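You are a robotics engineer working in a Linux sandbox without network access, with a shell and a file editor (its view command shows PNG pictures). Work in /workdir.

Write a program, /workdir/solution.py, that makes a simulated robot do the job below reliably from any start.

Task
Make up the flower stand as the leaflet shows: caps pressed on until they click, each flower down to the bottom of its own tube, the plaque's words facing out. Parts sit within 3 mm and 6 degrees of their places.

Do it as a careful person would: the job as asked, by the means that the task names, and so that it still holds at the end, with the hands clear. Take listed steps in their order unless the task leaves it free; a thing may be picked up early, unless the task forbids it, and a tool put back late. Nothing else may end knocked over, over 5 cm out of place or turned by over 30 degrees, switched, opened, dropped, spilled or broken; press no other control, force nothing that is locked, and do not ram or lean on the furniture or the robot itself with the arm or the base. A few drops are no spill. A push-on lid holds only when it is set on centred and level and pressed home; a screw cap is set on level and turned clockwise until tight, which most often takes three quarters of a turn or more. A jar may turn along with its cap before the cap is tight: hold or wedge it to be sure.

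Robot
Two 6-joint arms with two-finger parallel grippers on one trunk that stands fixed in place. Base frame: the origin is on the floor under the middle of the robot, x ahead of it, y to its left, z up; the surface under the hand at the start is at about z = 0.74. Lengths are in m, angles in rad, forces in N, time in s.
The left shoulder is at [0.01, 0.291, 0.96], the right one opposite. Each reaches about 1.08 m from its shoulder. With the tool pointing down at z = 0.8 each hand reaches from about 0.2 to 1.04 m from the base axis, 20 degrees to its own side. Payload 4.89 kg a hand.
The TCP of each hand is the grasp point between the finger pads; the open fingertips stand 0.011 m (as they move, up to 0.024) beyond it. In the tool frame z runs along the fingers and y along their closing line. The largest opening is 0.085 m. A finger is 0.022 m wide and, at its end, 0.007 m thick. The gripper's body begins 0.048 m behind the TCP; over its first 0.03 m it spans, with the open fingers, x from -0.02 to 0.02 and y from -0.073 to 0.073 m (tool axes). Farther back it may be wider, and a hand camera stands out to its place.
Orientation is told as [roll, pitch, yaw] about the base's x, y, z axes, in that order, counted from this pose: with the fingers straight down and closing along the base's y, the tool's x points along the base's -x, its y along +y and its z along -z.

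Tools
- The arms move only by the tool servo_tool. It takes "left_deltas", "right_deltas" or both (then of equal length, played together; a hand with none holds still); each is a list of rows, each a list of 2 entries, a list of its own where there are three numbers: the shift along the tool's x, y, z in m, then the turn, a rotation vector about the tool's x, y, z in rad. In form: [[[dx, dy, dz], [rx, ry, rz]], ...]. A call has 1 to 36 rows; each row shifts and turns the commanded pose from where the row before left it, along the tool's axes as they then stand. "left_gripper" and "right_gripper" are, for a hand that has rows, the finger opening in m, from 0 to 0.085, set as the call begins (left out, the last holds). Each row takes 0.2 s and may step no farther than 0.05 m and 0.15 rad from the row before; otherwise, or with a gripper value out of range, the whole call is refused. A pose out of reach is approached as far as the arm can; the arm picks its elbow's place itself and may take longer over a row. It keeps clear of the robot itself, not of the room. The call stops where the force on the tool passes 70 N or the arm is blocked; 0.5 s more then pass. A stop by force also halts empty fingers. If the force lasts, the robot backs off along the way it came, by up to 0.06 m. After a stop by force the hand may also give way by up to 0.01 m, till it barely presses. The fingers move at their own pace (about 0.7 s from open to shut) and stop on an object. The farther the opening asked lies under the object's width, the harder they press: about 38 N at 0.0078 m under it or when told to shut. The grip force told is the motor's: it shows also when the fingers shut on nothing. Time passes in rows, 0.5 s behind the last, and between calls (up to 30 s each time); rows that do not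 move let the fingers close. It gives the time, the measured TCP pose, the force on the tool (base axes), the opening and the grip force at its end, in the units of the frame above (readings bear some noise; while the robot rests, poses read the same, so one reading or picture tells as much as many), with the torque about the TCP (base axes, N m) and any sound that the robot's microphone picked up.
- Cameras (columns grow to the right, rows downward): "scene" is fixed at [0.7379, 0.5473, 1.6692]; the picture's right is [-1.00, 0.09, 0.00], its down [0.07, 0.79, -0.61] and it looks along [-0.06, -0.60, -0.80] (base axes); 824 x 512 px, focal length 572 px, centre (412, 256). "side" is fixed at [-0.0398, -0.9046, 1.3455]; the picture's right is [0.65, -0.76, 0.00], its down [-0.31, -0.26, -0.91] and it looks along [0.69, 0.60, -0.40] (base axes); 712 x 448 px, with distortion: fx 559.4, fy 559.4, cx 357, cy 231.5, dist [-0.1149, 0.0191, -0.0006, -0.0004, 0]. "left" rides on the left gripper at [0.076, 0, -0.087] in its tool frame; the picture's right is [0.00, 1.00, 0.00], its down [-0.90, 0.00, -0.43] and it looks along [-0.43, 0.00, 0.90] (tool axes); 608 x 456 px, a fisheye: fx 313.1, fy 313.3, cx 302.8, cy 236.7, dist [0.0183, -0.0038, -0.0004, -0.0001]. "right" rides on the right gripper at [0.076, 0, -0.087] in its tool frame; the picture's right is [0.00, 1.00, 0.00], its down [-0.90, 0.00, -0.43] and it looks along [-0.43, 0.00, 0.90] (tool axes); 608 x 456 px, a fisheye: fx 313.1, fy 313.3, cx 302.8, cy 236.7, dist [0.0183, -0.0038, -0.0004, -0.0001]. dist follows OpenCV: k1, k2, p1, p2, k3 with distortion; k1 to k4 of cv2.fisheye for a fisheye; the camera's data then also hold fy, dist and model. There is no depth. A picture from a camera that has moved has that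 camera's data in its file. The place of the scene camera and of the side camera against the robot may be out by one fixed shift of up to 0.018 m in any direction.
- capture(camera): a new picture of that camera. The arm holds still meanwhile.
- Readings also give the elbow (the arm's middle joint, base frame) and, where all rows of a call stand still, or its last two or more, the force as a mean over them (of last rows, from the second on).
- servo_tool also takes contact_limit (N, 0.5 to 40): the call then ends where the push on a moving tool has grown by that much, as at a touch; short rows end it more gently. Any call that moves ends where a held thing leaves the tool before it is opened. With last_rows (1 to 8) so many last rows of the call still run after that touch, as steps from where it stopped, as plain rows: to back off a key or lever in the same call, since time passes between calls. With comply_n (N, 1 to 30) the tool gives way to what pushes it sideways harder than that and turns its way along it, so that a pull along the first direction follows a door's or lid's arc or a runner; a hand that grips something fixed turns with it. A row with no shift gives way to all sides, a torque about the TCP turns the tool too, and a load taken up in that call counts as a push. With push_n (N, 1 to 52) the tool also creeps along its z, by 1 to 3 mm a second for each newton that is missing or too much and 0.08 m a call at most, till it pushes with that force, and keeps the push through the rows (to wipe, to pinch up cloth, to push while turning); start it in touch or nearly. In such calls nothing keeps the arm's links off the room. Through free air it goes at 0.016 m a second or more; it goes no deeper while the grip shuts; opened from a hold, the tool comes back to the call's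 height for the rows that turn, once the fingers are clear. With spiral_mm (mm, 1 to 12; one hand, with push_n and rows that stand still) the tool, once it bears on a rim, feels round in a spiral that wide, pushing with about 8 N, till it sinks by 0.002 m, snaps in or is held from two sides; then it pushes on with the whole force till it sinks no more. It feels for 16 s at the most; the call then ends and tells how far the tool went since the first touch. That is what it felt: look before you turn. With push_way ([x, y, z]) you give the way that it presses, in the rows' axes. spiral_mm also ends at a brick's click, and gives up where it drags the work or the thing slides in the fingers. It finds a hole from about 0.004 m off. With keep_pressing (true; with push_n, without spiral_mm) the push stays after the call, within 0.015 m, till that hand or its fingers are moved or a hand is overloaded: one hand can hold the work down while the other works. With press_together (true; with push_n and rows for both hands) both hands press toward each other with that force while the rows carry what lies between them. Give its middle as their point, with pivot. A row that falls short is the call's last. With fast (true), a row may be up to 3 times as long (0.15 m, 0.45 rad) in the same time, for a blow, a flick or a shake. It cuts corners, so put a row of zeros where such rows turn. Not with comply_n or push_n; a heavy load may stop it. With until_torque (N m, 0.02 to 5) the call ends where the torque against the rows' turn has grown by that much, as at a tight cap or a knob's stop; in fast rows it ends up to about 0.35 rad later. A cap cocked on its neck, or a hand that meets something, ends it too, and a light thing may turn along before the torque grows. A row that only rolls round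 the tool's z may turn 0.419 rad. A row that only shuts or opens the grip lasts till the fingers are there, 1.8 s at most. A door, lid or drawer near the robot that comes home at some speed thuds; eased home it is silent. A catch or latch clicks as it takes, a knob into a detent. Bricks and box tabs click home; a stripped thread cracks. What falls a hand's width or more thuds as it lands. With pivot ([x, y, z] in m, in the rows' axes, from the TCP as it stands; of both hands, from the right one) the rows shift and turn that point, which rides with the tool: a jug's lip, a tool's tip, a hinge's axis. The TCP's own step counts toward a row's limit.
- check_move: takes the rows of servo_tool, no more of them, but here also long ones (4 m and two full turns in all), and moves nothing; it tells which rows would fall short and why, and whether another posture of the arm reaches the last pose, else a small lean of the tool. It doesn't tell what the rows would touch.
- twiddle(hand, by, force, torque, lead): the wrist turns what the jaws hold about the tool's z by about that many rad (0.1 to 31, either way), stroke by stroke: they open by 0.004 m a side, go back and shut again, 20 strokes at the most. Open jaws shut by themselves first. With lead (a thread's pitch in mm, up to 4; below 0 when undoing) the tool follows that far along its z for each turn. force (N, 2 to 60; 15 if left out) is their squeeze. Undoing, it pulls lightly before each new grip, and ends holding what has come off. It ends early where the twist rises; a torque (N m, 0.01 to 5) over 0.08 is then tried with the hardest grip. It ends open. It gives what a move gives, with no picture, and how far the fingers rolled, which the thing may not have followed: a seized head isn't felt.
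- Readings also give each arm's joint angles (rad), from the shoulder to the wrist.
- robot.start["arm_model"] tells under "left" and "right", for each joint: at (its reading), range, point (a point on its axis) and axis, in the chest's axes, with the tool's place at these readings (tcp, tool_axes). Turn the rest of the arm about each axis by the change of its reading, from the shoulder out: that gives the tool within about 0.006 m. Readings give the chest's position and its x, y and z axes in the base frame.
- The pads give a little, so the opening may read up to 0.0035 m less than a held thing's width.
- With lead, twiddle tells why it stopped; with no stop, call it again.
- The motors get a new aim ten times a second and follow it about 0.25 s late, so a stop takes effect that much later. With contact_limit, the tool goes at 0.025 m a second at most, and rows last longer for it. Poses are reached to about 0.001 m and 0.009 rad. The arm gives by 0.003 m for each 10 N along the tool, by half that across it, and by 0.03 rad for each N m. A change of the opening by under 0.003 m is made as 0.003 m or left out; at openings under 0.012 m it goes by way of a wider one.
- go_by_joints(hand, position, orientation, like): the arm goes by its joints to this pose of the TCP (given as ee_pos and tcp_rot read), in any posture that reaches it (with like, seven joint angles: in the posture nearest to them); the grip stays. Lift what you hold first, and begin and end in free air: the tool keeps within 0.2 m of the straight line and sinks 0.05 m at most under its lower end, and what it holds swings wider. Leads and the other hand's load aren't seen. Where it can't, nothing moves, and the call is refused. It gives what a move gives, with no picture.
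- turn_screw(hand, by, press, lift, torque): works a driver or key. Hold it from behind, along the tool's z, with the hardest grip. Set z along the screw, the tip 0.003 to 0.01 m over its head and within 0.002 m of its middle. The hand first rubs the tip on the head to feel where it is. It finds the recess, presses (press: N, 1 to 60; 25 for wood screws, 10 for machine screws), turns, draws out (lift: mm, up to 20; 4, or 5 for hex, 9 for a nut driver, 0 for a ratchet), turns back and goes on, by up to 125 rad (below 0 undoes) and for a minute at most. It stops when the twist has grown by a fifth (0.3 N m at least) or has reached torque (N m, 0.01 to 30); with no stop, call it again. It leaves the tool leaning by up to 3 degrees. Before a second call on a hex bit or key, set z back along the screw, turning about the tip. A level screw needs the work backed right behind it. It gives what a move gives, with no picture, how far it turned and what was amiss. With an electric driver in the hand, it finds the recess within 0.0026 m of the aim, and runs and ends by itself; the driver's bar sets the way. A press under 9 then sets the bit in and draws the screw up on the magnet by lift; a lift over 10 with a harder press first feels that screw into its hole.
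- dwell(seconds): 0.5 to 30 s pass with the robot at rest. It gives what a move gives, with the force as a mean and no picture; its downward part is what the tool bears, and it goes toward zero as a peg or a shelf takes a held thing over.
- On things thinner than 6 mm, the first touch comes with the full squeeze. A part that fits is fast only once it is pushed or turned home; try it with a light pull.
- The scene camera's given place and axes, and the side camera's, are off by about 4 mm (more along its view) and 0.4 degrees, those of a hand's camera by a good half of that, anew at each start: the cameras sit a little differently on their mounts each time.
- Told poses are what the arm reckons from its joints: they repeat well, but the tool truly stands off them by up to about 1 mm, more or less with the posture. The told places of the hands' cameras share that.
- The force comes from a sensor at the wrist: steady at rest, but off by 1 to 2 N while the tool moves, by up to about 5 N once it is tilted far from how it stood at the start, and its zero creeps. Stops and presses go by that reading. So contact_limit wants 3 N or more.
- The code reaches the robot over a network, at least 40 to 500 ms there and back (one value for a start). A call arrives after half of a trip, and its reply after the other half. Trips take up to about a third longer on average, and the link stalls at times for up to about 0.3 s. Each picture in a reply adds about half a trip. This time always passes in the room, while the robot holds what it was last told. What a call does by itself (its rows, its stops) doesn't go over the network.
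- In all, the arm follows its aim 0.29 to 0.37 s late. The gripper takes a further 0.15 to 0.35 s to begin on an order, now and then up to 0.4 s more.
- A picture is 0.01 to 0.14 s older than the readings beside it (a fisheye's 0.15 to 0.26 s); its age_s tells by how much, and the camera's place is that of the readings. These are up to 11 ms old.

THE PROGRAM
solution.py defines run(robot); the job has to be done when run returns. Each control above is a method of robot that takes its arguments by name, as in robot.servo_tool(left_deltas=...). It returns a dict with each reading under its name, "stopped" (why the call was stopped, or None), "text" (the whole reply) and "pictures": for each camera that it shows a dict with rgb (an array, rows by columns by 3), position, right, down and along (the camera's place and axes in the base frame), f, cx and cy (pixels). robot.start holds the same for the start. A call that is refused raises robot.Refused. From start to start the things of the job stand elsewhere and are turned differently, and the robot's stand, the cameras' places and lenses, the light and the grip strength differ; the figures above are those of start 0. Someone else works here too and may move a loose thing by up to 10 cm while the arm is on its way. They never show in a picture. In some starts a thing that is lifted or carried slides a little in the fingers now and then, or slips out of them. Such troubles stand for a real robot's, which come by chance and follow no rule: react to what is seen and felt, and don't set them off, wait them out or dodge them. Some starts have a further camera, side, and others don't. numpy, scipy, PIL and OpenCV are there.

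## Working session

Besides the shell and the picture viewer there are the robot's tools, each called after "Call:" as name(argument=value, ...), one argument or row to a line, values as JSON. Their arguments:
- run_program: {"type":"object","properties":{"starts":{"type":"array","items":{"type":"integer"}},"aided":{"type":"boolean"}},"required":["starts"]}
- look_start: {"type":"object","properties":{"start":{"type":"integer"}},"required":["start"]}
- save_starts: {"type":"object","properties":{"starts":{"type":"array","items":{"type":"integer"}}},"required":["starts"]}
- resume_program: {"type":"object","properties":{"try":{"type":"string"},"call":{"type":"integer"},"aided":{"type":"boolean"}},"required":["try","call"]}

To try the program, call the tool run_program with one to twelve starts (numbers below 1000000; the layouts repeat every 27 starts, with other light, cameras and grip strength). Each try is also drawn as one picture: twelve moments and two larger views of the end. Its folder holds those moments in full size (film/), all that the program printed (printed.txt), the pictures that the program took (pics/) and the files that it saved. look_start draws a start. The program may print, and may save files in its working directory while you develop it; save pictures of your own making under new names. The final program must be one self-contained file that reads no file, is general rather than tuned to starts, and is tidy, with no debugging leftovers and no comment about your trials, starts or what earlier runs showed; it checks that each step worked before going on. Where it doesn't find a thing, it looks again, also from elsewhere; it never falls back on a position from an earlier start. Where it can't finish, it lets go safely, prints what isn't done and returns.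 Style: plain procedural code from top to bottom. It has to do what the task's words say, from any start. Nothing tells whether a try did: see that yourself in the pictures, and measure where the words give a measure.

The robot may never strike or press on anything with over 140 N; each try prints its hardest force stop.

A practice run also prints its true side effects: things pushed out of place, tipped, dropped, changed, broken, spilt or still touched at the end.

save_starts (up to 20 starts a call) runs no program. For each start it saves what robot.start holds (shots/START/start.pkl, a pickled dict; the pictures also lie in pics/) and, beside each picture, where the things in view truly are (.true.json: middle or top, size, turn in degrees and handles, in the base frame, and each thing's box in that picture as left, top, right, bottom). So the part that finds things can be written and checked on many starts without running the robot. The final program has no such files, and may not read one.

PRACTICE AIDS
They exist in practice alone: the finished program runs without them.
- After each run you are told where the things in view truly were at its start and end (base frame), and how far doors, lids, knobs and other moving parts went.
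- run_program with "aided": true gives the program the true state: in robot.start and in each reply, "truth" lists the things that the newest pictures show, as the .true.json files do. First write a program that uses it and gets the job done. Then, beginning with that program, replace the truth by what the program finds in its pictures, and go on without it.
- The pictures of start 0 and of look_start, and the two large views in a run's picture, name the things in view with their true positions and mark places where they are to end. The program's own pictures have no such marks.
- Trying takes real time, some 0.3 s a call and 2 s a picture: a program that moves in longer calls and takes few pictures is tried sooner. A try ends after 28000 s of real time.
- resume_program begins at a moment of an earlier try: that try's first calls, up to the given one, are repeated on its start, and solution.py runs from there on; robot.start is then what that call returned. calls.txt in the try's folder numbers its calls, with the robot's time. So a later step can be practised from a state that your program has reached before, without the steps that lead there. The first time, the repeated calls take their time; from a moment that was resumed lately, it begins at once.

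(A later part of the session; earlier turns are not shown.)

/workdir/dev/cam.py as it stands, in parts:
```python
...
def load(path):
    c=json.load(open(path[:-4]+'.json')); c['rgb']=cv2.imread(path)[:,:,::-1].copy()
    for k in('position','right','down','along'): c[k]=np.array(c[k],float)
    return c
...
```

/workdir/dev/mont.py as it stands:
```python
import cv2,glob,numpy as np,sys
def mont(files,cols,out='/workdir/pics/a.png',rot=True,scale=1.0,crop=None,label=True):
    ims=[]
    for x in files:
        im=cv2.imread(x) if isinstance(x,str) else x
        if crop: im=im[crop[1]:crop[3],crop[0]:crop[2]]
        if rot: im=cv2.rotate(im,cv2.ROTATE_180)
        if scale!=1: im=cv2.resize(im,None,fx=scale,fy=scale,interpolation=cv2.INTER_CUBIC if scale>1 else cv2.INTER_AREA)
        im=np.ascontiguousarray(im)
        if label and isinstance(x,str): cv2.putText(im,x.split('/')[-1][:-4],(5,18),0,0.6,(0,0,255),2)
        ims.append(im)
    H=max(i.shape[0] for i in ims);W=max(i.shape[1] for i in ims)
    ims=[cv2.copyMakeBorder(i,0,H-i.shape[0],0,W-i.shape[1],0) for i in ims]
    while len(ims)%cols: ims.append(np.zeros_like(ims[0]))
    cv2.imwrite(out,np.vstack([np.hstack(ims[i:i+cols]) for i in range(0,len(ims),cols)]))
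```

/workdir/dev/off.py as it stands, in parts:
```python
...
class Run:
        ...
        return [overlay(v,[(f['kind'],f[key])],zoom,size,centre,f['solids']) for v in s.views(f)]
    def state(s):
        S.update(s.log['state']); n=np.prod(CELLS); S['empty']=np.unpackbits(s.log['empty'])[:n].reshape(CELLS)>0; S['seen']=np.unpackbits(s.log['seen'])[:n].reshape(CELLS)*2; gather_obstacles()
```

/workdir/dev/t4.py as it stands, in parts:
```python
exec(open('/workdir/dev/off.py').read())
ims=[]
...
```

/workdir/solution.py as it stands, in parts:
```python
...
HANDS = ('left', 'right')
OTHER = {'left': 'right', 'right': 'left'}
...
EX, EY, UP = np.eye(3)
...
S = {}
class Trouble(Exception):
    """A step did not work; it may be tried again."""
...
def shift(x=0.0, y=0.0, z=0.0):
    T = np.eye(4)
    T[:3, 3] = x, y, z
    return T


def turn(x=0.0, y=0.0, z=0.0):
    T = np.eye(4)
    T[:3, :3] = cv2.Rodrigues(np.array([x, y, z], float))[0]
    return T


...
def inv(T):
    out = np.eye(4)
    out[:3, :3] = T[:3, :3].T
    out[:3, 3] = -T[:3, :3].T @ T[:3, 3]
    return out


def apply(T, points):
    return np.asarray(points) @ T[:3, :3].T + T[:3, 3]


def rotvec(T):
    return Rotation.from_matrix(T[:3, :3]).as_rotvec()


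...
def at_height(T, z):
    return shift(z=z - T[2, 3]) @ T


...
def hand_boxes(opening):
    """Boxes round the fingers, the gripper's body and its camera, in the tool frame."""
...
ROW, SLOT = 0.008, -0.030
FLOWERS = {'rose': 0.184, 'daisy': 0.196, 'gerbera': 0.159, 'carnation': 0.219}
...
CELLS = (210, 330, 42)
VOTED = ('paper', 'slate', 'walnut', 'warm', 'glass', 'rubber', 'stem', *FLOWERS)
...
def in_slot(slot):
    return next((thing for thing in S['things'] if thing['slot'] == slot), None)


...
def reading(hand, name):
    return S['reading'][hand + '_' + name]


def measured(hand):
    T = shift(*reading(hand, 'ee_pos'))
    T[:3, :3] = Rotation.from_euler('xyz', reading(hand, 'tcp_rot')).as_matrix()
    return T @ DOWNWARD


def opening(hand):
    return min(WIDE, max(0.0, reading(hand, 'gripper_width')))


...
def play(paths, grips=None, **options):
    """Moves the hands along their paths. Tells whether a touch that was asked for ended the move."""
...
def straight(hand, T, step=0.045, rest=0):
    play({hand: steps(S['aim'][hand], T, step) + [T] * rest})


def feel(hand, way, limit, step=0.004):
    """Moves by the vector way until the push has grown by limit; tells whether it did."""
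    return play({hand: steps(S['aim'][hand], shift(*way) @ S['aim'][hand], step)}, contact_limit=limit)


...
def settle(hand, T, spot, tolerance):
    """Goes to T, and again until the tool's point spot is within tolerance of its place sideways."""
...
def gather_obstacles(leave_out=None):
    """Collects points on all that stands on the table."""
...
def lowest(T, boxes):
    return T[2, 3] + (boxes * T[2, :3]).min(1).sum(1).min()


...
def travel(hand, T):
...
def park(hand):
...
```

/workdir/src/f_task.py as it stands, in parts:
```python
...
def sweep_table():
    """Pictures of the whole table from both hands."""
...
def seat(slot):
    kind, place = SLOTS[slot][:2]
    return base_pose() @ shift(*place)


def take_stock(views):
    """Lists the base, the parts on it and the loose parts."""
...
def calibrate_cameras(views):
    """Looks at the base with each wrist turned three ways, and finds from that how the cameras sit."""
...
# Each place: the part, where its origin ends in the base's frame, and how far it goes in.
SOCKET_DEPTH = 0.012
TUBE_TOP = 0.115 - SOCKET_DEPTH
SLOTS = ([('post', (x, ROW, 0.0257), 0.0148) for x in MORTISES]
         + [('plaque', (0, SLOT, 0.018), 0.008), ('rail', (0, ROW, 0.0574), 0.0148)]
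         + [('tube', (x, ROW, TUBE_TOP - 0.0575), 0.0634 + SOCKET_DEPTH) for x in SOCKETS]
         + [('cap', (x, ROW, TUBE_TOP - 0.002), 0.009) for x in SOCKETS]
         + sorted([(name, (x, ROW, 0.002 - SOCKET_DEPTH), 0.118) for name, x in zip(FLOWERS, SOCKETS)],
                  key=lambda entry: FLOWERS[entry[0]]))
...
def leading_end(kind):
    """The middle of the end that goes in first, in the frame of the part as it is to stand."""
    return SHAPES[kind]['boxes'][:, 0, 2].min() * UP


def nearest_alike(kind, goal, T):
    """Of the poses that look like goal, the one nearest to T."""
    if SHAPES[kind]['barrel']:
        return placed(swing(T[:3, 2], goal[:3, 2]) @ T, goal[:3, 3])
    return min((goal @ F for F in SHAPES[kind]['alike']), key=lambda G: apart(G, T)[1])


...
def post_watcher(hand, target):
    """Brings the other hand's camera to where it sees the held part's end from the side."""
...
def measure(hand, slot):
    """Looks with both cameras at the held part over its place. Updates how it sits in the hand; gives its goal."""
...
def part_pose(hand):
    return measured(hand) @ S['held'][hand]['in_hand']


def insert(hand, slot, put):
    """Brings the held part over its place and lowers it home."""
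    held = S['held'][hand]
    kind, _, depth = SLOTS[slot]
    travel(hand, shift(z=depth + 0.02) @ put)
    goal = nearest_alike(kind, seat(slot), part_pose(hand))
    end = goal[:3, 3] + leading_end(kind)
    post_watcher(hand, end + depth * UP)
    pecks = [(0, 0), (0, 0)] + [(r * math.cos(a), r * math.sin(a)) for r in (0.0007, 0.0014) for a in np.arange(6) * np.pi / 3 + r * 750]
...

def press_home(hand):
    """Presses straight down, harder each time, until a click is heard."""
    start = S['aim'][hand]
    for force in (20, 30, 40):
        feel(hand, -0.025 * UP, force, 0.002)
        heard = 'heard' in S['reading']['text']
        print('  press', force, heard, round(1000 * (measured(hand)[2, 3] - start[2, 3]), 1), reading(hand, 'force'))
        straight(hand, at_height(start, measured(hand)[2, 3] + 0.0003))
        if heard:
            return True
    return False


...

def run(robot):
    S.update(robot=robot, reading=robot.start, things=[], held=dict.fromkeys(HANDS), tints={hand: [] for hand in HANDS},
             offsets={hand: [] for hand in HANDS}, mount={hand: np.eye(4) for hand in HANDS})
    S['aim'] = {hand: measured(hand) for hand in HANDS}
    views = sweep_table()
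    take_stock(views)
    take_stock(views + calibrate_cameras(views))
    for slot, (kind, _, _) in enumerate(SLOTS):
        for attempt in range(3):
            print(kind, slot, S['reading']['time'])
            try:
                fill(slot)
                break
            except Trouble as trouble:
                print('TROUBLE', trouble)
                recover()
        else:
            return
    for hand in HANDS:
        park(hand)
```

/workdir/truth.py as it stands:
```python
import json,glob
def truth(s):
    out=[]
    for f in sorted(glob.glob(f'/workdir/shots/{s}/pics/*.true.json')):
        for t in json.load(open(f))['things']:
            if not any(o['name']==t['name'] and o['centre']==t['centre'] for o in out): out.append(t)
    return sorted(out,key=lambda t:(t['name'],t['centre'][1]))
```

View /workdir/pics/a.png

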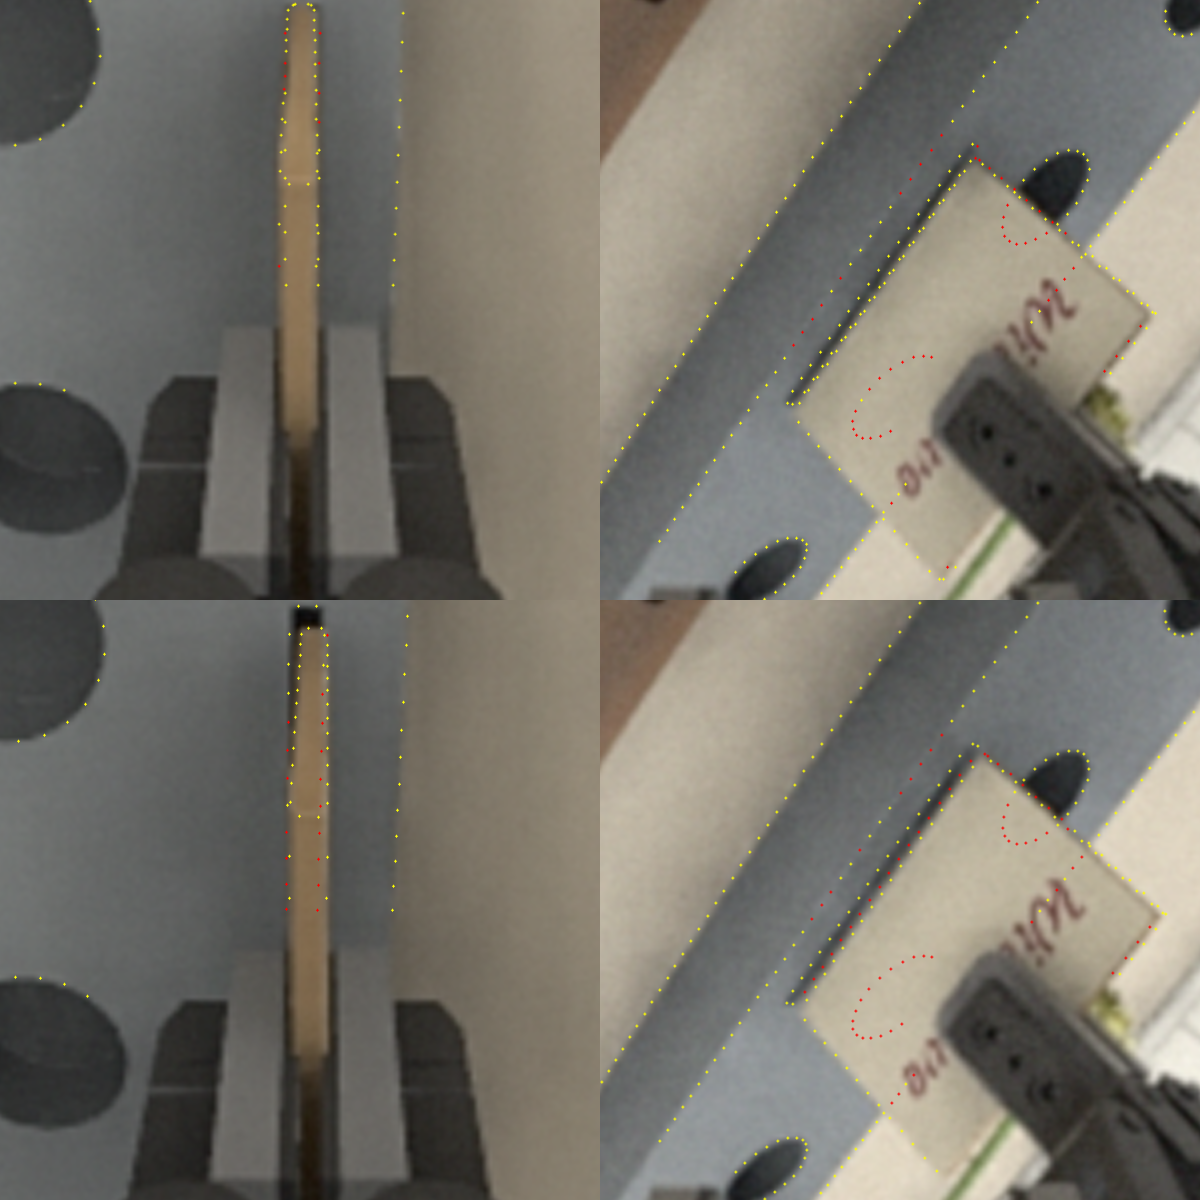

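```bash
cd /workdir; python - <<'E'
import re
p='src/f_task.py'; s=open(p).read()
old=s[s.index("def insert(hand, slot, put):"):s.index("def press_home(hand):")]
new='''def hover(hand, slot, goal, height):
    """Holds the part this high over its mouth and measures it there; gives the goal as now seen."""
    straight(hand, shift(z=SLOTS[slot][2] + height) @ goal @ inv(S['held'][hand]['in_hand']), 0.01, 1)
    return measure(hand, slot)


def corner_first(hand, goal, across):
    """Starts the plaque into its slot: one corner dips in, slides to the slot's end, and the other follows."""
    corner, in_hand = np.array([-0.035, 0.0, -0.026]), S['held'][hand]['in_hand']

    def pose(along, up, tilt):
        return goal @ shift(*corner + (along, across, up)) @ turn(y=-tilt) @ shift(*-corner) @ inv(in_hand)

    settle(hand, pose(0.003, 0.0115, 0.09), apply(in_hand, corner), 0.0003)
    touched = feel(hand, -0.0075 * UP, 4, 0.003)
    print('  corner', touched, reading(hand, 'force'))
    if not touched:
        miss = S['aim'][hand] @ inv(pose(0.003, 0.004, 0.09))
        play({hand: [miss @ pose(-0.0003, 0.004, 0.09)] * 2})
        print('  slid', reading(hand, 'force'))
        play({hand: [miss @ pose(-0.0003, 0.004, tilt) for tilt in (0.07, 0.05, 0.03, 0.015, 0.0, 0.0)]})
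        print('  level', reading(hand, 'force'))


def insert(hand, slot, put):
    """Brings the held part over its place and lowers it home."""
    held = S['held'][hand]
    kind, _, depth = SLOTS[slot]
    travel(hand, shift(z=depth + 0.02) @ put)
    goal = nearest_alike(kind, seat(slot), part_pose(hand))
    post_watcher(hand, goal[:3, 3] + leading_end(kind) + depth * UP)
    goal = hover(hand, slot, goal, 0.012)
    pecks = [(0, 0), (0, 0)] + [(r * math.cos(a), r * math.sin(a)) for r in (0.0007, 0.0014) for a in np.arange(6) * np.pi / 3 + r * 750]
    for k, (dx, dy) in enumerate(pecks):
        goal = hover(hand, slot, goal, 0.004)
        above = shift(dx, dy, depth + 0.003) @ goal @ inv(held['in_hand'])
        if kind == 'plaque':
            corner_first(hand, goal, dy)
        else:
            spot = apply(held['in_hand'] @ inv(goal), goal[:3, 3] + leading_end(kind))
            settle(hand, above, spot, 0.00025 if kind == 'cap' else 0.0005)
        floor = goal[2, 3] - 0.003
        if kind in FLOWERS:
            floor = max(floor, part_pose(hand)[2, 3] - (lowest(measured(hand), hand_boxes(0.02)[[0, 4]]) - seat(slot)[2, 3] - depth - 0.003))
        touched = feel(hand, (floor - part_pose(hand)[2, 3]) * UP, 4, 0.003)
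        left = part_pose(hand)[2, 3] - goal[2, 3]
        print('  peck', k, touched, round(left * 1000, 1), reading(hand, 'force'), round(opening(hand) * 1000, 1))
        if touched and 0.0022 < left < depth - 0.001:
            touched = feel(hand, (floor - part_pose(hand)[2, 3] - 0.003) * UP, 9, 0.003)
            left = part_pose(hand)[2, 3] - goal[2, 3]
            print('  more', touched, round(left * 1000, 1), reading(hand, 'force'))
        if not touched or left < 0.0025:
            return goal
        straight(hand, at_height(S['aim'][hand], above[2, 3]), 0.01)
    raise Trouble('the %s does not go in' % kind)


'''
s=s.replace(old,new)
old=s[s.index("def run(robot):"):]
new='''def prepare(robot):
    S.update(robot=robot, reading=robot.start, things=[], held=dict.fromkeys(HANDS), tints={hand: [] for hand in HANDS},
             offsets={hand: [] for hand in HANDS}, mount={hand: np.eye(4) for hand in HANDS})
    S['aim'] = {hand: measured(hand) for hand in HANDS}
    views = sweep_table()
    take_stock(views)
    take_stock(views + calibrate_cameras(views))


def run(robot):
    prepare(robot)
    for slot, (kind, _, _) in enumerate(SLOTS):
        if in_slot(slot):
            continue
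        try:
            fill(slot)
        except Trouble as trouble:
            print('TROUBLE', trouble)
            return
    for hand in HANDS:
        park(hand)
'''
s=s.replace(old,new)
open(p,'w').write(s)
E
cat > dev/debug.py <<'E'


# ---- development only
import pickle, traceback, copy, builtins, glob as _glob, time as _time
_LOG = dict(views=[], fits=[], lines=[], snaps={}, calls=0)
_make_view, _fit, _run, _print, _fill, _prepare = make_view, fit, run, builtins.print, fill, prepare
_RESUME = None
def print(*a):
    _LOG['lines'].append(' '.join(str(x) for x in a).replace('np.float64', ''))
def make_view(hand, picture, tool, solids):
    v = _make_view(hand, picture, tool, solids); v['id'] = len(_LOG['views'])
    _LOG['views'].append(dict(hand=hand, cam={k: x for k, x in picture.items() if k != 'rgb'}, tool=tool, solids=solids, tints=copy.deepcopy(S['tints'][hand][:12]), line=len(_LOG['lines'])))
    return v
def fit(kind, guess, views, sigma, rough=(), fine=(3, 2, 1.5), solids=()):
    T, s = _fit(kind, guess, views, sigma, rough, fine, solids)
    _LOG['fits'].append(dict(kind=kind, guess=guess, T=T, support=s, views=[(v['id'], v['tool']) for v in views], sigma=sigma, rough=rough, fine=fine, solids=solids, mount=dict(S['mount']), line=len(_LOG['lines'])))
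    return T, s
def _snap():
    d = {k: v for k, v in S.items() if k not in ('robot', 'obstacles', 'votes', 'empty', 'seen', 'reading', 'views')}
    d = copy.deepcopy(d); d['reading'] = {k: v for k, v in S['reading'].items() if k != 'pictures'}
    d['empty'] = np.packbits(S['empty']); d['seen'] = np.packbits(S['seen'] > 1)
    return d
def fill(slot, *a):
    n = _LOG['calls']; _LOG['snaps'][n] = _snap()
    print('FILL', slot, SLOTS[slot][0], 'call', n, 't', round(S['reading']['time']))
    return _fill(slot, *a)
class _Counted:
    def __init__(s, robot): s.r = robot; s.start = robot.start; s.Refused = robot.Refused
    def __getattr__(s, name):
        def call(**k):
            _LOG['calls'] += 1
            return getattr(s.r, name)(**k)
        return call
def prepare(robot):
    if not _RESUME:
        return _prepare(robot)
    d = pickle.load(open(_glob.glob('/workdir/runs/' + _RESUME[0] + '*/log.pkl')[0], 'rb'))['snaps'][_RESUME[1]]
    S.update(d); n = np.prod(CELLS); _LOG['calls'] = _RESUME[1]
    S.update(robot=robot, empty=np.unpackbits(d['empty'])[:n].reshape(CELLS) > 0, seen=np.unpackbits(d['seen'])[:n].reshape(CELLS) * 2, votes={c: np.zeros(CELLS, np.float32) for c in VOTED})
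    gather_obstacles()
def run(robot):
    try:
        _run(_Counted(robot))
    except Exception:
        print('CRASH', traceback.format_exc()[-900:])
    _LOG['state'] = _snap()
    pickle.dump(_LOG, open('log.pkl', 'wb'))
    open('log.txt', 'w').write('\n'.join('%d %s' % x for x in enumerate(_LOG['lines'])) + '\n')
    _print('placed', sum(t['slot'] is not None for t in S['things']), 'cpu', round(_time.process_time()), '|', ' | '.join(l[:200] for l in _LOG['lines'] if l.startswith(('TROUBLE', 'CRASH', 'Not ', 'no click')))[:700])
E
cat > dev/build.sh <<'E'
# sh dev/build.sh [final | RUN CALL]
cd /workdir; cat src/*.py > solution.py
[ "$1" = final ] || cat dev/debug.py >> solution.py
[ -n "$2" ] && echo "_RESUME = ('$1', $2)" >> solution.py
python -m pyflakes solution.py 2>/dev/null; python -c "import solution" ; rm -rf __pycache__
E
python - <<'E'
p='/workdir/dev/off.py'; s=open(p).read()
s=s[:s.index("    def state(s):")]+'''    def state(s,call=None):
        d=s.log['state'] if call is None else s.log['snaps'][call]; S.update(d); n=np.prod(CELLS); S['empty']=np.unpackbits(d['empty'])[:n].reshape(CELLS)>0; S['seen']=np.unpackbits(d['seen'])[:n].reshape(CELLS)*2; gather_obstacles()
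'''
open(p,'w').write(s)
E
sh dev/build.sh
```

```text
(no output)
```

Call:
run_program(
  starts=[2,3,1,4],
)

```text
start 2: the program ran to its end; ended at 386 s after 203 calls; force stops 0; side effects: none; picture: runs/014_start2/film.png
truly, at the start (base frame, m): slate stand base middle [0.607, 0.053, 0.752], turned -92.0 degrees; stand post middle [0.502, 0.438, 0.78], turned -102.0 degrees; stand post middle [0.569, 0.26, 0.78], turned -161.0 degrees; top rail middle [0.471, -0.04, 0.746], turned 86.0 degrees; water tube middle [0.739, 0.38, 0.805], turned -84.0 degrees; short rose middle [0.485, -0.211, 0.752], turned -73.0 degrees; water tube middle [0.744, 0.321, 0.805], turned -84.0 degrees; short daisy middle [0.861, -0.454, 0.754], turned -169.0 degrees; water tube middle [0.75, 0.261, 0.805], turned -84.0 degrees; short gerbera middle [0.547, -0.412, 0.755], turned 141.0 degrees; water tube middle [0.756, 0.201, 0.805], turned -84.0 degrees; short carnation middle [0.759, -0.07, 0.754], turned -151.0 degrees; gift plaque middle [0.616, -0.211, 0.772], turned -103.0 degrees; tube cap middle [0.469, 0.362, 0.747], turned -115.0 degrees; tube cap middle [0.51, 0.213, 0.747], turned -31.0 degrees; tube cap middle [0.829, 0.43, 0.747], turned 90.0 degrees
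truly, at the end (base frame, m): slate stand base middle [0.607, 0.053, 0.752], turned -92.0 degrees; stand post middle [0.619, 0.19, 0.79], turned -92.0 degrees; stand post middle [0.61, -0.084, 0.79], turned 89.0 degrees; top rail middle [0.615, 0.053, 0.822], turned 88.0 degrees; water tube middle [0.738, 0.379, 0.805], turned -85.0 degrees; short rose middle [0.485, -0.211, 0.752], turned -73.0 degrees; water tube middle [0.744, 0.32, 0.805], turned -85.0 degrees; short daisy middle [0.861, -0.454, 0.754], turned -169.0 degrees; water tube middle [0.749, 0.26, 0.805], turned -85.0 degrees; short gerbera middle [0.547, -0.412, 0.755], turned 141.0 degrees; water tube middle [0.617, 0.145, 0.805], turned -72.0 degrees; short carnation middle [0.759, -0.07, 0.754], turned -151.0 degrees; gift plaque middle [0.577, 0.055, 0.774], turned -92.0 degrees; tube cap middle [0.469, 0.362, 0.747], turned -115.0 degrees; tube cap middle [0.51, 0.213, 0.747], turned -31.0 degrees; tube cap middle [0.829, 0.43, 0.747], turned 90.0 degrees
placed 5 cpu 37 | TROUBLE the right hand fell short of its aim

start 3: the program ran to its end; ended at 424 s after 245 calls; force stops 0; side effects: none; picture: runs/014_start3/film.png
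truly, at the start (base frame, m): slate stand base middle [0.61, -0.057, 0.752], turned -91.0 degrees; stand post middle [0.9, 0.21, 0.78], turned 128.0 degrees; stand post middle [0.461, 0.308, 0.78], turned -32.0 degrees; top rail middle [0.428, -0.222, 0.746], turned 72.0 degrees; water tube middle [0.746, 0.319, 0.805], turned -96.0 degrees; short rose middle [0.578, -0.464, 0.752], turned -100.0 degrees; water tube middle [0.74, 0.259, 0.805], turned -96.0 degrees; short daisy middle [0.858, -0.438, 0.754], turned 2.0 degrees; water tube middle [0.734, 0.199, 0.805], turned -96.0 degrees; short gerbera middle [0.806, -0.381, 0.755], turned 77.0 degrees; water tube middle [0.728, 0.14, 0.805], turned -96.0 degrees; short carnation middle [0.757, -0.163, 0.755], turned 143.0 degrees; gift plaque middle [0.549, -0.336, 0.772], turned -100.0 degrees; tube cap middle [0.773, -0.048, 0.747], turned 85.0 degrees; tube cap middle [0.695, -0.083, 0.747], turned 59.0 degrees; tube cap middle [0.489, -0.011, 0.747], turned -1.0 degrees
truly, at the end (base frame, m): slate stand base middle [0.61, -0.057, 0.752], turned -91.0 degrees; stand post middle [0.616, -0.194, 0.79], turned 89.0 degrees; stand post middle [0.62, 0.081, 0.79], turned -91.0 degrees; top rail middle [0.617, -0.057, 0.822], turned 89.0 degrees; water tube middle [0.619, 0.036, 0.805], turned -141.0 degrees; short rose middle [0.578, -0.464, 0.752], turned -100.0 degrees; water tube middle [0.74, 0.259, 0.805], turned -96.0 degrees; short daisy middle [0.858, -0.438, 0.754], turned 2.0 degrees; water tube middle [0.734, 0.199, 0.805], turned -96.0 degrees; short gerbera middle [0.806, -0.381, 0.755], turned 77.0 degrees; water tube middle [0.728, 0.14, 0.805], turned -96.0 degrees; short carnation middle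 [0.757, -0.163, 0.755], turned 143.0 degrees; gift plaque middle [0.58, -0.056, 0.774], turned -91.0 degrees; tube cap middle [0.773, -0.048, 0.747], turned 85.0 degrees; tube cap middle [0.695, -0.083, 0.747], turned 59.0 degrees; tube cap middle [0.489, -0.011, 0.747], turned -1.0 degrees
placed 5 cpu 39 | TROUBLE no clear way back for the right hand

start 1: the program ran to its end; ended at 564 s after 300 calls; force stops 0; side effects: none; picture: runs/014_start1/film.png
truly, at the start (base frame, m): slate stand base middle [0.62, -0.053, 0.752], turned -87.0 degrees; stand post middle [0.693, 0.451, 0.78], turned -114.0 degrees; stand post middle [0.351, 0.169, 0.78], turned 3.0 degrees; top rail middle [0.509, 0.01, 0.746], turned -96.0 degrees; water tube middle [0.744, 0.383, 0.805], turned -87.0 degrees; short rose middle [0.469, -0.274, 0.752], turned 167.0 degrees; water tube middle [0.747, 0.323, 0.805], turned -87.0 degrees; short daisy middle [0.849, -0.434, 0.754], turned 180.0 degrees; water tube middle [0.751, 0.263, 0.805], turned -87.0 degrees; short gerbera middle [0.682, -0.548, 0.755], turned -24.0 degrees; water tube middle [0.754, 0.204, 0.805], turned -87.0 degrees; short carnation middle [0.617, -0.471, 0.754], turned 177.0 degrees; gift plaque middle [0.595, -0.29, 0.772], turned -83.0 degrees; tube cap middle [0.664, 0.36, 0.747], turned 157.0 degrees; tube cap middle [0.526, 0.214, 0.747], turned -156.0 degrees; tube cap middle [0.429, 0.064, 0.747], turned 3.0 degrees
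truly, at the end (base frame, m): slate stand base middle [0.62, -0.053, 0.752], turned -87.0 degrees; stand post middle [0.62, 0.084, 0.79], turned -87.0 degrees; stand post middle [0.635, -0.189, 0.79], turned -86.0 degrees; top rail middle [0.628, -0.052, 0.822], turned -87.0 degrees; water tube middle [0.744, 0.383, 0.805], turned -87.0 degrees; short rose middle [0.469, -0.274, 0.752], turned 167.0 degrees; water tube middle [0.627, -0.021, 0.805], turned -160.0 degrees; short daisy middle [0.849, -0.434, 0.754], turned 180.0 degrees; water tube middle [0.63, -0.084, 0.805], turned -113.0 degrees; short gerbera middle [0.682, -0.548, 0.755], turned -24.0 degrees; water tube middle [0.622, 0.04, 0.805], turned -84.0 degrees; short carnation middle [0.617, -0.471, 0.754], turned 177.0 degrees; gift plaque middle [0.59, -0.054, 0.774], turned -87.0 degrees; tube cap middle [0.664, 0.36, 0.747], turned 157.0 degrees; tube cap middle [0.526, 0.214, 0.747], turned -156.0 degrees; tube cap middle [0.429, 0.064, 0.747], turned 3.0 degrees
placed 7 cpu 44 | TROUBLE no clear way back for the right hand

start 4: the program ran to its end; ended at 363 s after 266 calls; force stops 0; side effects: ts plaque is still touched; picture: runs/014_start4/film.png
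truly, at the start (base frame, m): slate stand base middle [0.759, 0.016, 0.752], turned -89.0 degrees; stand post middle [0.908, 0.166, 0.78], turned 176.0 degrees; stand post middle [0.545, 0.169, 0.78], turned -86.0 degrees; top rail middle [0.651, -0.088, 0.746], turned 98.0 degrees; water tube middle [0.903, 0.445, 0.805], turned -90.0 degrees; short rose middle [0.883, -0.099, 0.752], turned 43.0 degrees; water tube middle [0.903, 0.385, 0.805], turned -90.0 degrees; short daisy middle [0.91, -0.461, 0.754], turned 144.0 degrees; water tube middle [0.902, 0.325, 0.805], turned -90.0 degrees; short gerbera middle [0.743, -0.448, 0.755], turned 148.0 degrees; water tube middle [0.902, 0.265, 0.805], turned -90.0 degrees; short carnation middle [1.02, -0.338, 0.754], turned -162.0 degrees; gift plaque middle [0.747, -0.258, 0.772], turned -76.0 degrees; tube cap middle [0.6, 0.114, 0.747], turned 16.0 degrees; tube cap middle [0.644, 0.174, 0.747], turned -90.0 degrees; tube cap middle [0.975, 0.3, 0.747], turned 23.0 degrees
truly, at the end (base frame, m): slate stand base middle [0.759, 0.017, 0.752], turned -89.0 degrees; stand post middle [0.768, -0.121, 0.79], turned 91.0 degrees; stand post middle [0.766, 0.154, 0.79], turned -88.0 degrees; top rail middle [0.651, -0.088, 0.746], turned 98.0 degrees; water tube middle [0.903, 0.445, 0.805], turned -90.0 degrees; short rose middle [0.883, -0.099, 0.752], turned 43.0 degrees; water tube middle [0.903, 0.385, 0.805], turned -90.0 degrees; short daisy middle [0.91, -0.461, 0.754], turned 144.0 degrees; water tube middle [0.902, 0.325, 0.805], turned -90.0 degrees; short gerbera middle [0.743, -0.448, 0.755], turned 148.0 degrees; water tube middle [0.902, 0.265, 0.805], turned -90.0 degrees; short carnation middle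 [1.02, -0.338, 0.754], turned -162.0 degrees; gift plaque middle [0.729, 0.015, 0.794], turned -89.0 degrees; tube cap middle [0.6, 0.114, 0.747], turned 16.0 degrees; tube cap middle [0.644, 0.174, 0.747], turned -90.0 degrees; tube cap middle [0.975, 0.3, 0.747], turned 23.0 degrees
placed 2 cpu 33 | TROUBLE the plaque does not go in
```

```bash
cd /workdir; sed -n '15,$p' runs/014_start2/log.txt | cut -c1-150; echo; sed -n '15,45p' runs/014_start4/log.txt | cut -c1-150; echo;  grep -v "measure" runs/014_start1/log.txt | sed -n '10,$p' | cut -c1-120
```

```text
14   measure [((0.98), [0.6, 0.7]), ((0.97), [0.3, 1.1])] 0.83 [-0.2 -0.5 -0.2] [  2.1   3.3 -10.3]
15   peck 1 True 0.7 [-0.7, 0.0, 0.6] 17.9
16   seated 0.91 [0.2 0.1 0.4] 1.3
17 FILL 2 plaque call 96 t 189
18   look plaque 0.84 [ 0.8 14.2]
19   plan right 0.04 [ 0.616 -0.211  0.801] 1 0 0.027
20   measure [((0.89), [0.7, 2.1]), ((0.98), [1.0, 1.8])] 0.86 [-0.9 -0.3 -0.1] [-5.8 -1.7 -8.2]
21   measure [((0.96), [0.4, 2.0]), ((0.98), [0.9, 1.6])] 0.82 [0.  0.2 0.1] [ 2.5 -2.3 -4.1]
22   corner False [-0.6, -0.1, -0.1]
23   slid [-0.3, -0.1, 0.0]
24   level [-0.7, -0.2, -0.1]
25   peck 0 False -3.4 [0.1, 0.0, 0.4] 2.9
26   seated 0.72 [-0.6  0.1  0.8] 0.5
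27 FILL 3 rail call 128 t 245
28   look rail 0.98 [0.6 5.2]
29   plan right 0.05 [ 0.47  -0.04   0.764] 0 0 0.07200000000000001
30   measure [((0.85), [0.3, 1.2]), ((0.98), [0.4, 1.1])] 0.8 [-0.4 -0.3 -0.5] [ 5.2 -2.9  2. ]
31   measure [((0.83), [0.3, 1.9]), ((0.98), [0.4, 1.1])] 0.92 [0.3 0.2 0.1] [-3.6  0.5 -0.6]
32   peck 0 True 0.9 [-0.8, 0.2, 1.9] 48.0
33   seated 0.95 [0.  0.4 0.9] 0.2
34 FILL 4 tube call 157 t 295
35   look tube 0.74 [ 1.2 21.6]
36   plan left 0.01 [0.755 0.202 0.863] 2 0 0.049
37   mate 0.91 [-0.1  0.3 12.7]
38   measure [((0.91), [0.8, 1.1]), ((0.9), [0.6, 1.3])] 0.78 [-0.2  0.2  0.5] [19.5 16.   0. ]
39   mate 0.91 [-0.1  0.4 12.7]
40   measure [((0.87), [0.6, 0.6]), ((0.89), [0.7, 1.7])] 0.73 [-0.1  0.3 -0. ] [0.3 0.7 0. ]
41   peck 0 True 7.9 [0.2, -0.1, 0.9] 25.3
42   more True 7.8 [1.3, 0.4, 0.9]
43   mate 0.49 [-0.2  0.8 14. ]
44   measure [((0.86), [0.6, 0.3]), ((0.91), [0.6, 1.2])] 0.77 [-0.3  0.  -0.2] [-0.2  9.5  0. ]
45   peck 1 True 71.4 [0.3, 0.6, 1.2] 25.3
46   more True 71.4 [0.3, 0.6, 1.9]
47   mate 0.93 [-0.1  0.5 12.9]
48   measure [((0.87), [0.4, 0.2]), ((0.9), [0.7, 1.4])] 0.76 [-0.1 -0.1  0.5] [-3.4 -1.6  0. ]
49   peck 2 False -3.0 [0.7, 0.4, 1.2] 25.3
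50   seated 0.52 [-0.1  0.2 -0.9] 0.6
51 FILL 5 tube call 202 t 377
52 TROUBLE the right hand fell short of its aim

14   peck 0 True 1.1 [-0.7, 0.5, -0.2] 47.9
15   seated 0.95 [-0.5 -0.4  0.4] 0.3
16 FILL 2 plaque call 98 t 173
17   look plaque 0.77 [ 0.4 11.1]
18   plan right 0.06 [ 0.747 -0.258  0.8  ] 0 0 0.027
19   measure [((0.96), [0.5, 0.7]), ((0.98), [0.5, 1.2])] 0.87 [-0.1  0.   1.2] [-4.1 -6.  -3.2]
20   measure [((0.96), [0.6, 1.0]), ((0.98), [0.5, 1.1])] 0.82 [-0.2 -0.2  0. ] [-0.9  0.1  0.2]
21   corner True [0.5, -0.1, 0.4]
22   peck 0 True 10.9 [0.5, -0.2, 0.2] 2.8
23   measure [((0.96), [0.6, 0.6]), ((0.98), [0.4, 0.8])] 0.83 [ 0.1 -0.2 -0. ] [-1.4  3.7  7.4]
24   corner True [0.2, -0.2, 1.0]
25   peck 1 True 11.4 [0.3, 0.1, 0.9] 2.8
26   measure [((0.96), [0.4, 0.8]), ((0.98), [0.5, 0.9])] 0.83 [-0.2 -0.1  0. ] [ 1.8 -0.5 -2. ]
27   corner True [1.3, -0.1, 0.2]
28   peck 2 True 11.4 [1.0, -0.3, 1.0] 2.8
29   measure [((0.96), [0.6, 0.4]), ((0.98), [0.4, 1.3])] 0.86 [ 0.  -0.2  0.2] [-2.   1.6  5.1]
30   corner True [1.6, -0.4, 0.9]
31   peck 3 True 11.5 [1.3, -0.8, 1.2] 2.8
32   measure [((0.96), [0.7, 0.8]), ((0.98), [0.5, 0.8])] 0.84 [ 0.   0.2 -0.3] [ 1.1 -2.3  2.3]
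33   corner True [1.0, -0.3, 0.6]
34   peck 4 True 10.7 [1.1, 0.0, 0.5] 2.8
35   measure [((0.96), [0.3, 0.6]), ((0.98), [0.4, 1.0])] 0.83 [ 0.2  0.1 -0. ] [  3.    4.1 -19.2]
36   corner True [1.0, -0.4, 0.1]
37   peck 5 True 11.0 [0.8, -0.8, 0.2] 2.8
38   measure [((0.96), [0.5, 1.1]), ((0.98), [0.5, 0.9])] 0.83 [-0.3  0.1  0.2] [-1.4 -2.   8.2]
39   corner True [0.6, 0.3, 0.6]
40   peck 6 True 11.1 [0.2, 0.1, 1.3] 2.8
41   measure [((0.96), [0.5, 0.6]), ((0.98), [0.5, 0.7])] 0.85 [ 0.1 -0.4  0.1] [0.3 1.2 4.1]
42   corner True [0.9, -0.3, 0.3]
43   peck 7 True 11.2 [0.7, -0.2, 0.6] 2.8
44   measure [((0.96), [0.4, 0.5]), ((0.98), [0.5, 1.1])] 0.83 [0.  0.2 0.2] [ 0.4  4.8 -3.1]

13   more True 0.6 [-0.3, -0.2, 0.7]
14   seated 0.89 [0.5 0.1 1. ] 1.6
15 FILL 2 plaque call 89 t 186
16   look plaque 0.85 [0.5 7.5]
17   plan right 0.06 [ 0.594 -0.289  0.8  ] 0 0 0.027
20   corner True [0.1, 0.0, 0.7]
21   peck 0 True 13.0 [0.1, 0.3, 0.8] 2.8
23   corner True [0.2, 0.0, 0.7]
24   peck 1 True 12.6 [0.3, 0.3, 1.1] 2.8
26   corner True [0.2, 0.0, 0.9]
27   peck 2 True 12.9 [0.2, -0.3, 1.0] 2.8
29   corner True [0.2, -0.5, 0.0]
30   peck 3 True 13.4 [0.1, -0.4, 0.4] 2.8
32   corner True [0.3, 0.3, 1.4]
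33   peck 4 True 12.3 [-0.2, 0.4, 1.0] 2.8
35   corner True [0.0, 0.6, 1.0]
36   peck 5 True 13.0 [0.3, 0.1, 0.9] 2.8
38   corner False [0.7, 0.0, 0.1]
39   slid [1.0, -0.3, 0.9]
40   level [-0.3, 0.4, 0.5]
41   peck 6 False -2.8 [0.4, 0.2, 0.9] 2.8
42   seated 0.57 [-0.1  0.1 -0.1] 0.3
43 FILL 3 rail call 168 t 300
44   look rail 0.98 [ 0.9 13.5]
45   plan left 0.05 [0.509 0.01  0.764] 1 0 0.07200000000000001
48   peck 0 True 1.1 [0.0, 0.0, 0.7] 47.9
49   seated 0.95 [ 0.2 -0.1  0.9] 0.3
50 FILL 4 tube call 199 t 356
51   look tube 0.69 [ 0.7 11.2]
52   plan left 0.01 [0.754 0.204 0.864] 1 0 0.049
53   mate 0.91 [-0.1  0.4 12.6]
55   mate 0.9 [-0.1  0.5 12.6]
57   peck 0 False -2.6 [-0.3, 0.2, -0.3] 25.2
58   seated 0.61 [-0.2  0.4 -3.3] 0.8
59 FILL 5 tube call 227 t 413
60   look tube 0.68 [ 1.9 11.4]
61   plan left 0.01 [0.748 0.324 0.864] 1 0 0.049
62   mate 0.89 [ 0.   0.2 12.9]
64   mate 0.87 [ 0.   0.3 12.8]
66   peck 0 True 7.3 [-0.5, -0.6, 1.5] 25.2
67   more True 6.9 [0.3, -1.7, 0.8]
68   mate 0.9 [-0.1  1.2 13.1]
70   peck 1 True 7.4 [-0.3, -0.1, 0.5] 25.2
71   more True 7.3 [0.2, -0.4, 0.4]
72   mate 0.86 [-0.2  0.8 13. ]
74   peck 2 False -2.7 [0.2, 0.3, -0.1] 25.2
75   seated 0.63 [-0.5  1.3 -0.9] 0.4
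76 FILL 6 tube call 272 t 506
77   look tube 0.65 [ 1.6 20.6]
78   plan left 0.0 [0.751 0.263 0.862] 1 0 0.049
79   mate 0.86 [ 0.1  0.6 13.3]
81   mate 0.85 [ 0.1  0.6 13.2]
83   peck 0 False -3.1 [-0.4, 0.0, 0.9] 25.2
84   seated 0.41 [ 0.3 -0.3 -0.1] 0.3
85 FILL 7 tube call 300 t 564
86 TROUBLE no clear way back for the right hand
```

```bash
cd /workdir
cat > dev/exp4.py <<'E'
def insert(hand, slot, put):
    held = S['held'][hand]
    kind, _, depth = SLOTS[slot]
    travel(hand, shift(z=depth + 0.02) @ put)
    goal = nearest_alike(kind, seat(slot), part_pose(hand))
    post_watcher(hand, goal[:3, 3] + leading_end(kind) + depth * UP)
    goal = hover(hand, slot, goal, 0.012)
    goal = hover(hand, slot, goal, 0.004)
    corner = np.array([-0.035, 0.0, -0.026])
    for across in np.arange(-1.5, 1.6, 0.2) * 1e-3:
        in_hand = held['in_hand']
        def pose(along, up, tilt):
            return goal @ shift(*corner + (along, across, up)) @ turn(y=-tilt) @ shift(*-corner) @ inv(in_hand)
        settle(hand, pose(0.005, 0.0115, 0.09), apply(in_hand, corner), 0.0003)
        c0 = apply(inv(goal) @ part_pose(hand), corner) - corner
        measure(hand, slot); _LOG['lines'].pop()
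        c1 = apply(inv(goal) @ part_pose(hand), corner) - corner
        top = S['aim'][hand]
        touched = feel(hand, -0.0075 * UP, 4, 0.003)
        c2 = apply(inv(goal) @ part_pose(hand), corner) - corner
        print('scan', round(across * 1e3, 1), (c0 * 1e3).round(2), (c1 * 1e3).round(2), (c2 * 1e3).round(2), (rotvec(inv(goal) @ part_pose(hand)) * 1e3).round(0), touched)
        straight(hand, top, 0.01)
    raise Trouble('done')
E
sh dev/build.sh 014_start4 98; cat dev/exp4.py >> solution.py
```

```text
(no output)
```

Call:
resume_program(
  try="014_start4",
  call=98,
)

```text
start 4: the program ran to its end; ended at 335 s after 149 calls; force stops 0; side effects: ts plaque is still touched; picture: runs/015_start4/film.png
truly, at the start (base frame, m): slate stand base middle [0.759, 0.016, 0.752], turned -89.0 degrees; stand post middle [0.908, 0.166, 0.78], turned 176.0 degrees; stand post middle [0.545, 0.169, 0.78], turned -86.0 degrees; top rail middle [0.651, -0.088, 0.746], turned 98.0 degrees; water tube middle [0.903, 0.445, 0.805], turned -90.0 degrees; short rose middle [0.883, -0.099, 0.752], turned 43.0 degrees; water tube middle [0.903, 0.385, 0.805], turned -90.0 degrees; short daisy middle [0.91, -0.461, 0.754], turned 144.0 degrees; water tube middle [0.902, 0.325, 0.805], turned -90.0 degrees; short gerbera middle [0.743, -0.448, 0.755], turned 148.0 degrees; water tube middle [0.902, 0.265, 0.805], turned -90.0 degrees; short carnation middle [1.02, -0.338, 0.754], turned -162.0 degrees; gift plaque middle [0.747, -0.258, 0.772], turned -76.0 degrees; tube cap middle [0.6, 0.114, 0.747], turned 16.0 degrees; tube cap middle [0.644, 0.174, 0.747], turned -90.0 degrees; tube cap middle [0.975, 0.3, 0.747], turned 23.0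 degrees
truly, at the end (base frame, m): slate stand base middle [0.759, 0.017, 0.752], turned -89.0 degrees; stand post middle [0.768, -0.121, 0.79], turned 91.0 degrees; stand post middle [0.766, 0.154, 0.79], turned -88.0 degrees; top rail middle [0.651, -0.088, 0.746], turned 98.0 degrees; water tube middle [0.903, 0.445, 0.805], turned -90.0 degrees; short rose middle [0.883, -0.099, 0.752], turned 43.0 degrees; water tube middle [0.903, 0.385, 0.805], turned -90.0 degrees; short daisy middle [0.91, -0.461, 0.754], turned 144.0 degrees; water tube middle [0.902, 0.325, 0.805], turned -90.0 degrees; short gerbera middle [0.743, -0.448, 0.755], turned 148.0 degrees; water tube middle [0.902, 0.265, 0.805], turned -90.0 degrees; short carnation middle [1.02, -0.338, 0.754], turned -162.0 degrees; gift plaque middle [0.731, 0.013, 0.796], turned -90.0 degrees; tube cap middle [0.6, 0.114, 0.747], turned 16.0 degrees; tube cap middle [0.644, 0.174, 0.747], turned -90.0 degrees; tube cap middle [0.975, 0.3, 0.747], turned 23.0 degrees
placed 2 cpu 7 | TROUBLE done
```

```bash
cd /workdir; cat $(ls -d runs/015*)/log.txt | cut -c1-150
```

```text
0 FILL 2 plaque call 98 t 173
1   look plaque 0.77 [ 0.2 13. ]
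2   plan right 0.06 [ 0.746 -0.258  0.8  ] 0 0 0.027
3   measure [((0.96), [0.5, 1.0]), ((0.98), [0.6, 1.4])] 0.88 [-0.4 -0.1  0.7] [-0.   2.7 -3.1]
4   measure [((0.96), [0.5, 1.1]), ((0.98), [0.6, 1.3])] 0.84 [ 0.   0.2 -0.4] [ 3.6 -1.1 -2.4]
5 scan -1.5 [ 5.11 -1.57 11.96] [ 5.2  -1.22 12.24] [ 5.1  -0.82  8.2 ] [  0. -81.   1.] True
6 scan -1.3 [ 4.91 -1.07 11.44] [ 4.84 -1.23 11.74] [ 4.94 -0.94  8.74] [ -0. -80.   5.] True
7 scan -1.1 [ 5.14 -0.84 11.94] [ 5.05 -1.08 11.81] [ 5.15 -1.38  8.41] [ -1. -80.   4.] True
8 scan -0.9 [ 4.86 -0.77 12.11] [ 5.03 -0.81 12.14] [ 5.23 -0.71  8.24] [ -1. -78.   5.] True
9 scan -0.7 [ 4.8  -0.81 12.19] [ 4.55 -0.68 12.32] [ 4.55 -0.78  8.42] [  3. -84.  -6.] True
10 scan -0.5 [ 4.95 -0.75 12.02] [ 5.09 -0.9  11.92] [ 5.09 -1.1   8.22] [  3. -84.   3.] True
11 scan -0.3 [ 5.09 -0.5  12.12] [ 4.93 -0.1  12.36] [ 5.13 -0.3   8.56] [  5. -83.  -0.] True
12 scan -0.1 [ 5.14  0.1  11.56] [ 5.07 -0.04 11.51] [4.87 0.06 8.31] [  6. -83.   1.] True
13 scan 0.1 [ 4.97  0.06 11.31] [ 5.28 -0.02 11.18] [ 5.77 -0.72  7.88] [  6. -83.   0.] True
14 scan 0.3 [ 4.88  0.39 12.48] [ 4.96  0.61 12.33] [4.97 0.41 3.77] [  5. -86.  -2.] False
15 scan 0.5 [ 4.67  0.62 12.03] [ 4.08  0.52 12.31] [4.08 0.27 4.61] [ -6. -76.   2.] False
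16 scan 0.7 [ 5.25  0.73 12.16] [ 5.51  0.66 12.3 ] [5.81 0.75 8.1 ] [ -1. -80.   3.] True
17 scan 0.9 [ 5.02  1.16 11.9 ] [ 5.05  1.14 12.06] [5.26 1.33 8.36] [ -2. -81.   4.] True
18 scan 1.1 [ 4.36  1.74 12.16] [ 4.47  1.57 12.04] [4.37 1.57 8.24] [ -1. -80.   4.] True
19 scan 1.3 [ 5.26  1.16 12.24] [ 4.8   0.99 12.3 ] [4.5  0.89 8.3 ] [ -2. -80.   7.] True
20 scan 1.5 [ 4.66  1.53 11.87] [ 4.61  2.07 12.1 ] [4.61 2.37 8.3 ] [ -1. -77.  -5.] True
21 TROUBLE done
```

```bash
cd /workdir
python - <<'E'
p='src/f_task.py'; s=open(p).read()
s=s.replace("SOCKET_DEPTH = 0.012","SOCKET_DEPTH = 0.016").replace("('plaque', (0, SLOT, 0.018), 0.008)","('plaque', (0, SLOT, 0.01), 0.016)")
open(p,'w').write(s)
E
cat > dev/exp4.py <<'E'
def insert(hand, slot, put):
    held = S['held'][hand]
    kind, _, depth = SLOTS[slot]
    travel(hand, shift(z=depth + 0.02) @ put)
    goal = nearest_alike(kind, seat(slot), part_pose(hand))
    post_watcher(hand, goal[:3, 3] + leading_end(kind) + depth * UP)
    goal = hover(hand, slot, goal, 0.012)
    side = -np.sign(goal[:3, 1] @ (S['aim'][OTHER[hand]] - goal)[:3, 3])
    corner = np.array([-0.035, 0.0015 * side, -0.026])
    for bias, bx in zip(np.array([0.4, -0.7, 1.5, -0.3, 1.1, 0.0, 0.8, -1.1, 1.9]) * 1e-3, np.array([0, 0, 0, 0.5, -0.5, -0.5, 0.5, 0, 0]) * 1e-3):
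        goal = hover(hand, slot, goal, 0.006)
        in_hand = held['in_hand']
        def pose(along, across, up, tip, lean):
            return goal @ shift(*corner + (along + bx, side * across + bias, depth + up)) @ turn(x=-side * lean) @ turn(y=-tip) @ shift(*-corner) @ inv(in_hand)
        def where(): return ((apply(inv(goal) @ part_pose(hand), corner) - corner - depth * UP) * 1e3).round(1).tolist(), reading(hand, 'force')
        settle(hand, pose(0.004, -0.0014, 0.004, 0.09, 0.2), apply(in_hand, corner), 0.0004)
        out = [round(bias * 1e3, 1), bx * 1e3, side]
        touched = feel(hand, -0.007 * UP, 3, 0.003)
        out += [touched, where()]
        z = min(0.0, (apply(inv(goal) @ part_pose(hand), corner) - corner)[2] - depth + 0.0004)
        z = max(z, -0.001)
        play({hand: [pose(0.004, a, z - 0.0016, 0.09, 0.2) for a in (-0.0014, -0.0005, 0.0004, 0.0012, 0.0012)]})
        out += [where()]
        play({hand: [pose(0.004, 0.0012, z - 0.0016 - 0.0024 * k / 6, 0.09, 0.2 * (1 - k / 6)) for k in (1, 2, 3, 4, 5, 6, 6)]})
        out += [where()]
        play({hand: [pose(a, 0.0, z - 0.004, 0.09, 0) for a in (0.004, 0.002, 0.0, -0.001, -0.001)]})
        out += [where()]
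        play({hand: [pose(-0.001, 0.0, z - 0.004, tip, 0) for tip in (0.07, 0.05, 0.03, 0.015, 0.0, 0.0)] + [pose(0, 0, z - 0.005, 0, 0)]})
        out += [where()]
        touched = feel(hand, -0.015 * UP, 8, 0.003)
        out += [touched, where()]
        print('scan', *out)
        straight(hand, shift(z=depth + 0.006) @ goal @ inv(in_hand), 0.005)
    raise Trouble('done')
E
sh dev/build.sh 014_start4 98; cat dev/exp4.py >> solution.py
```

```text
(no output)
```

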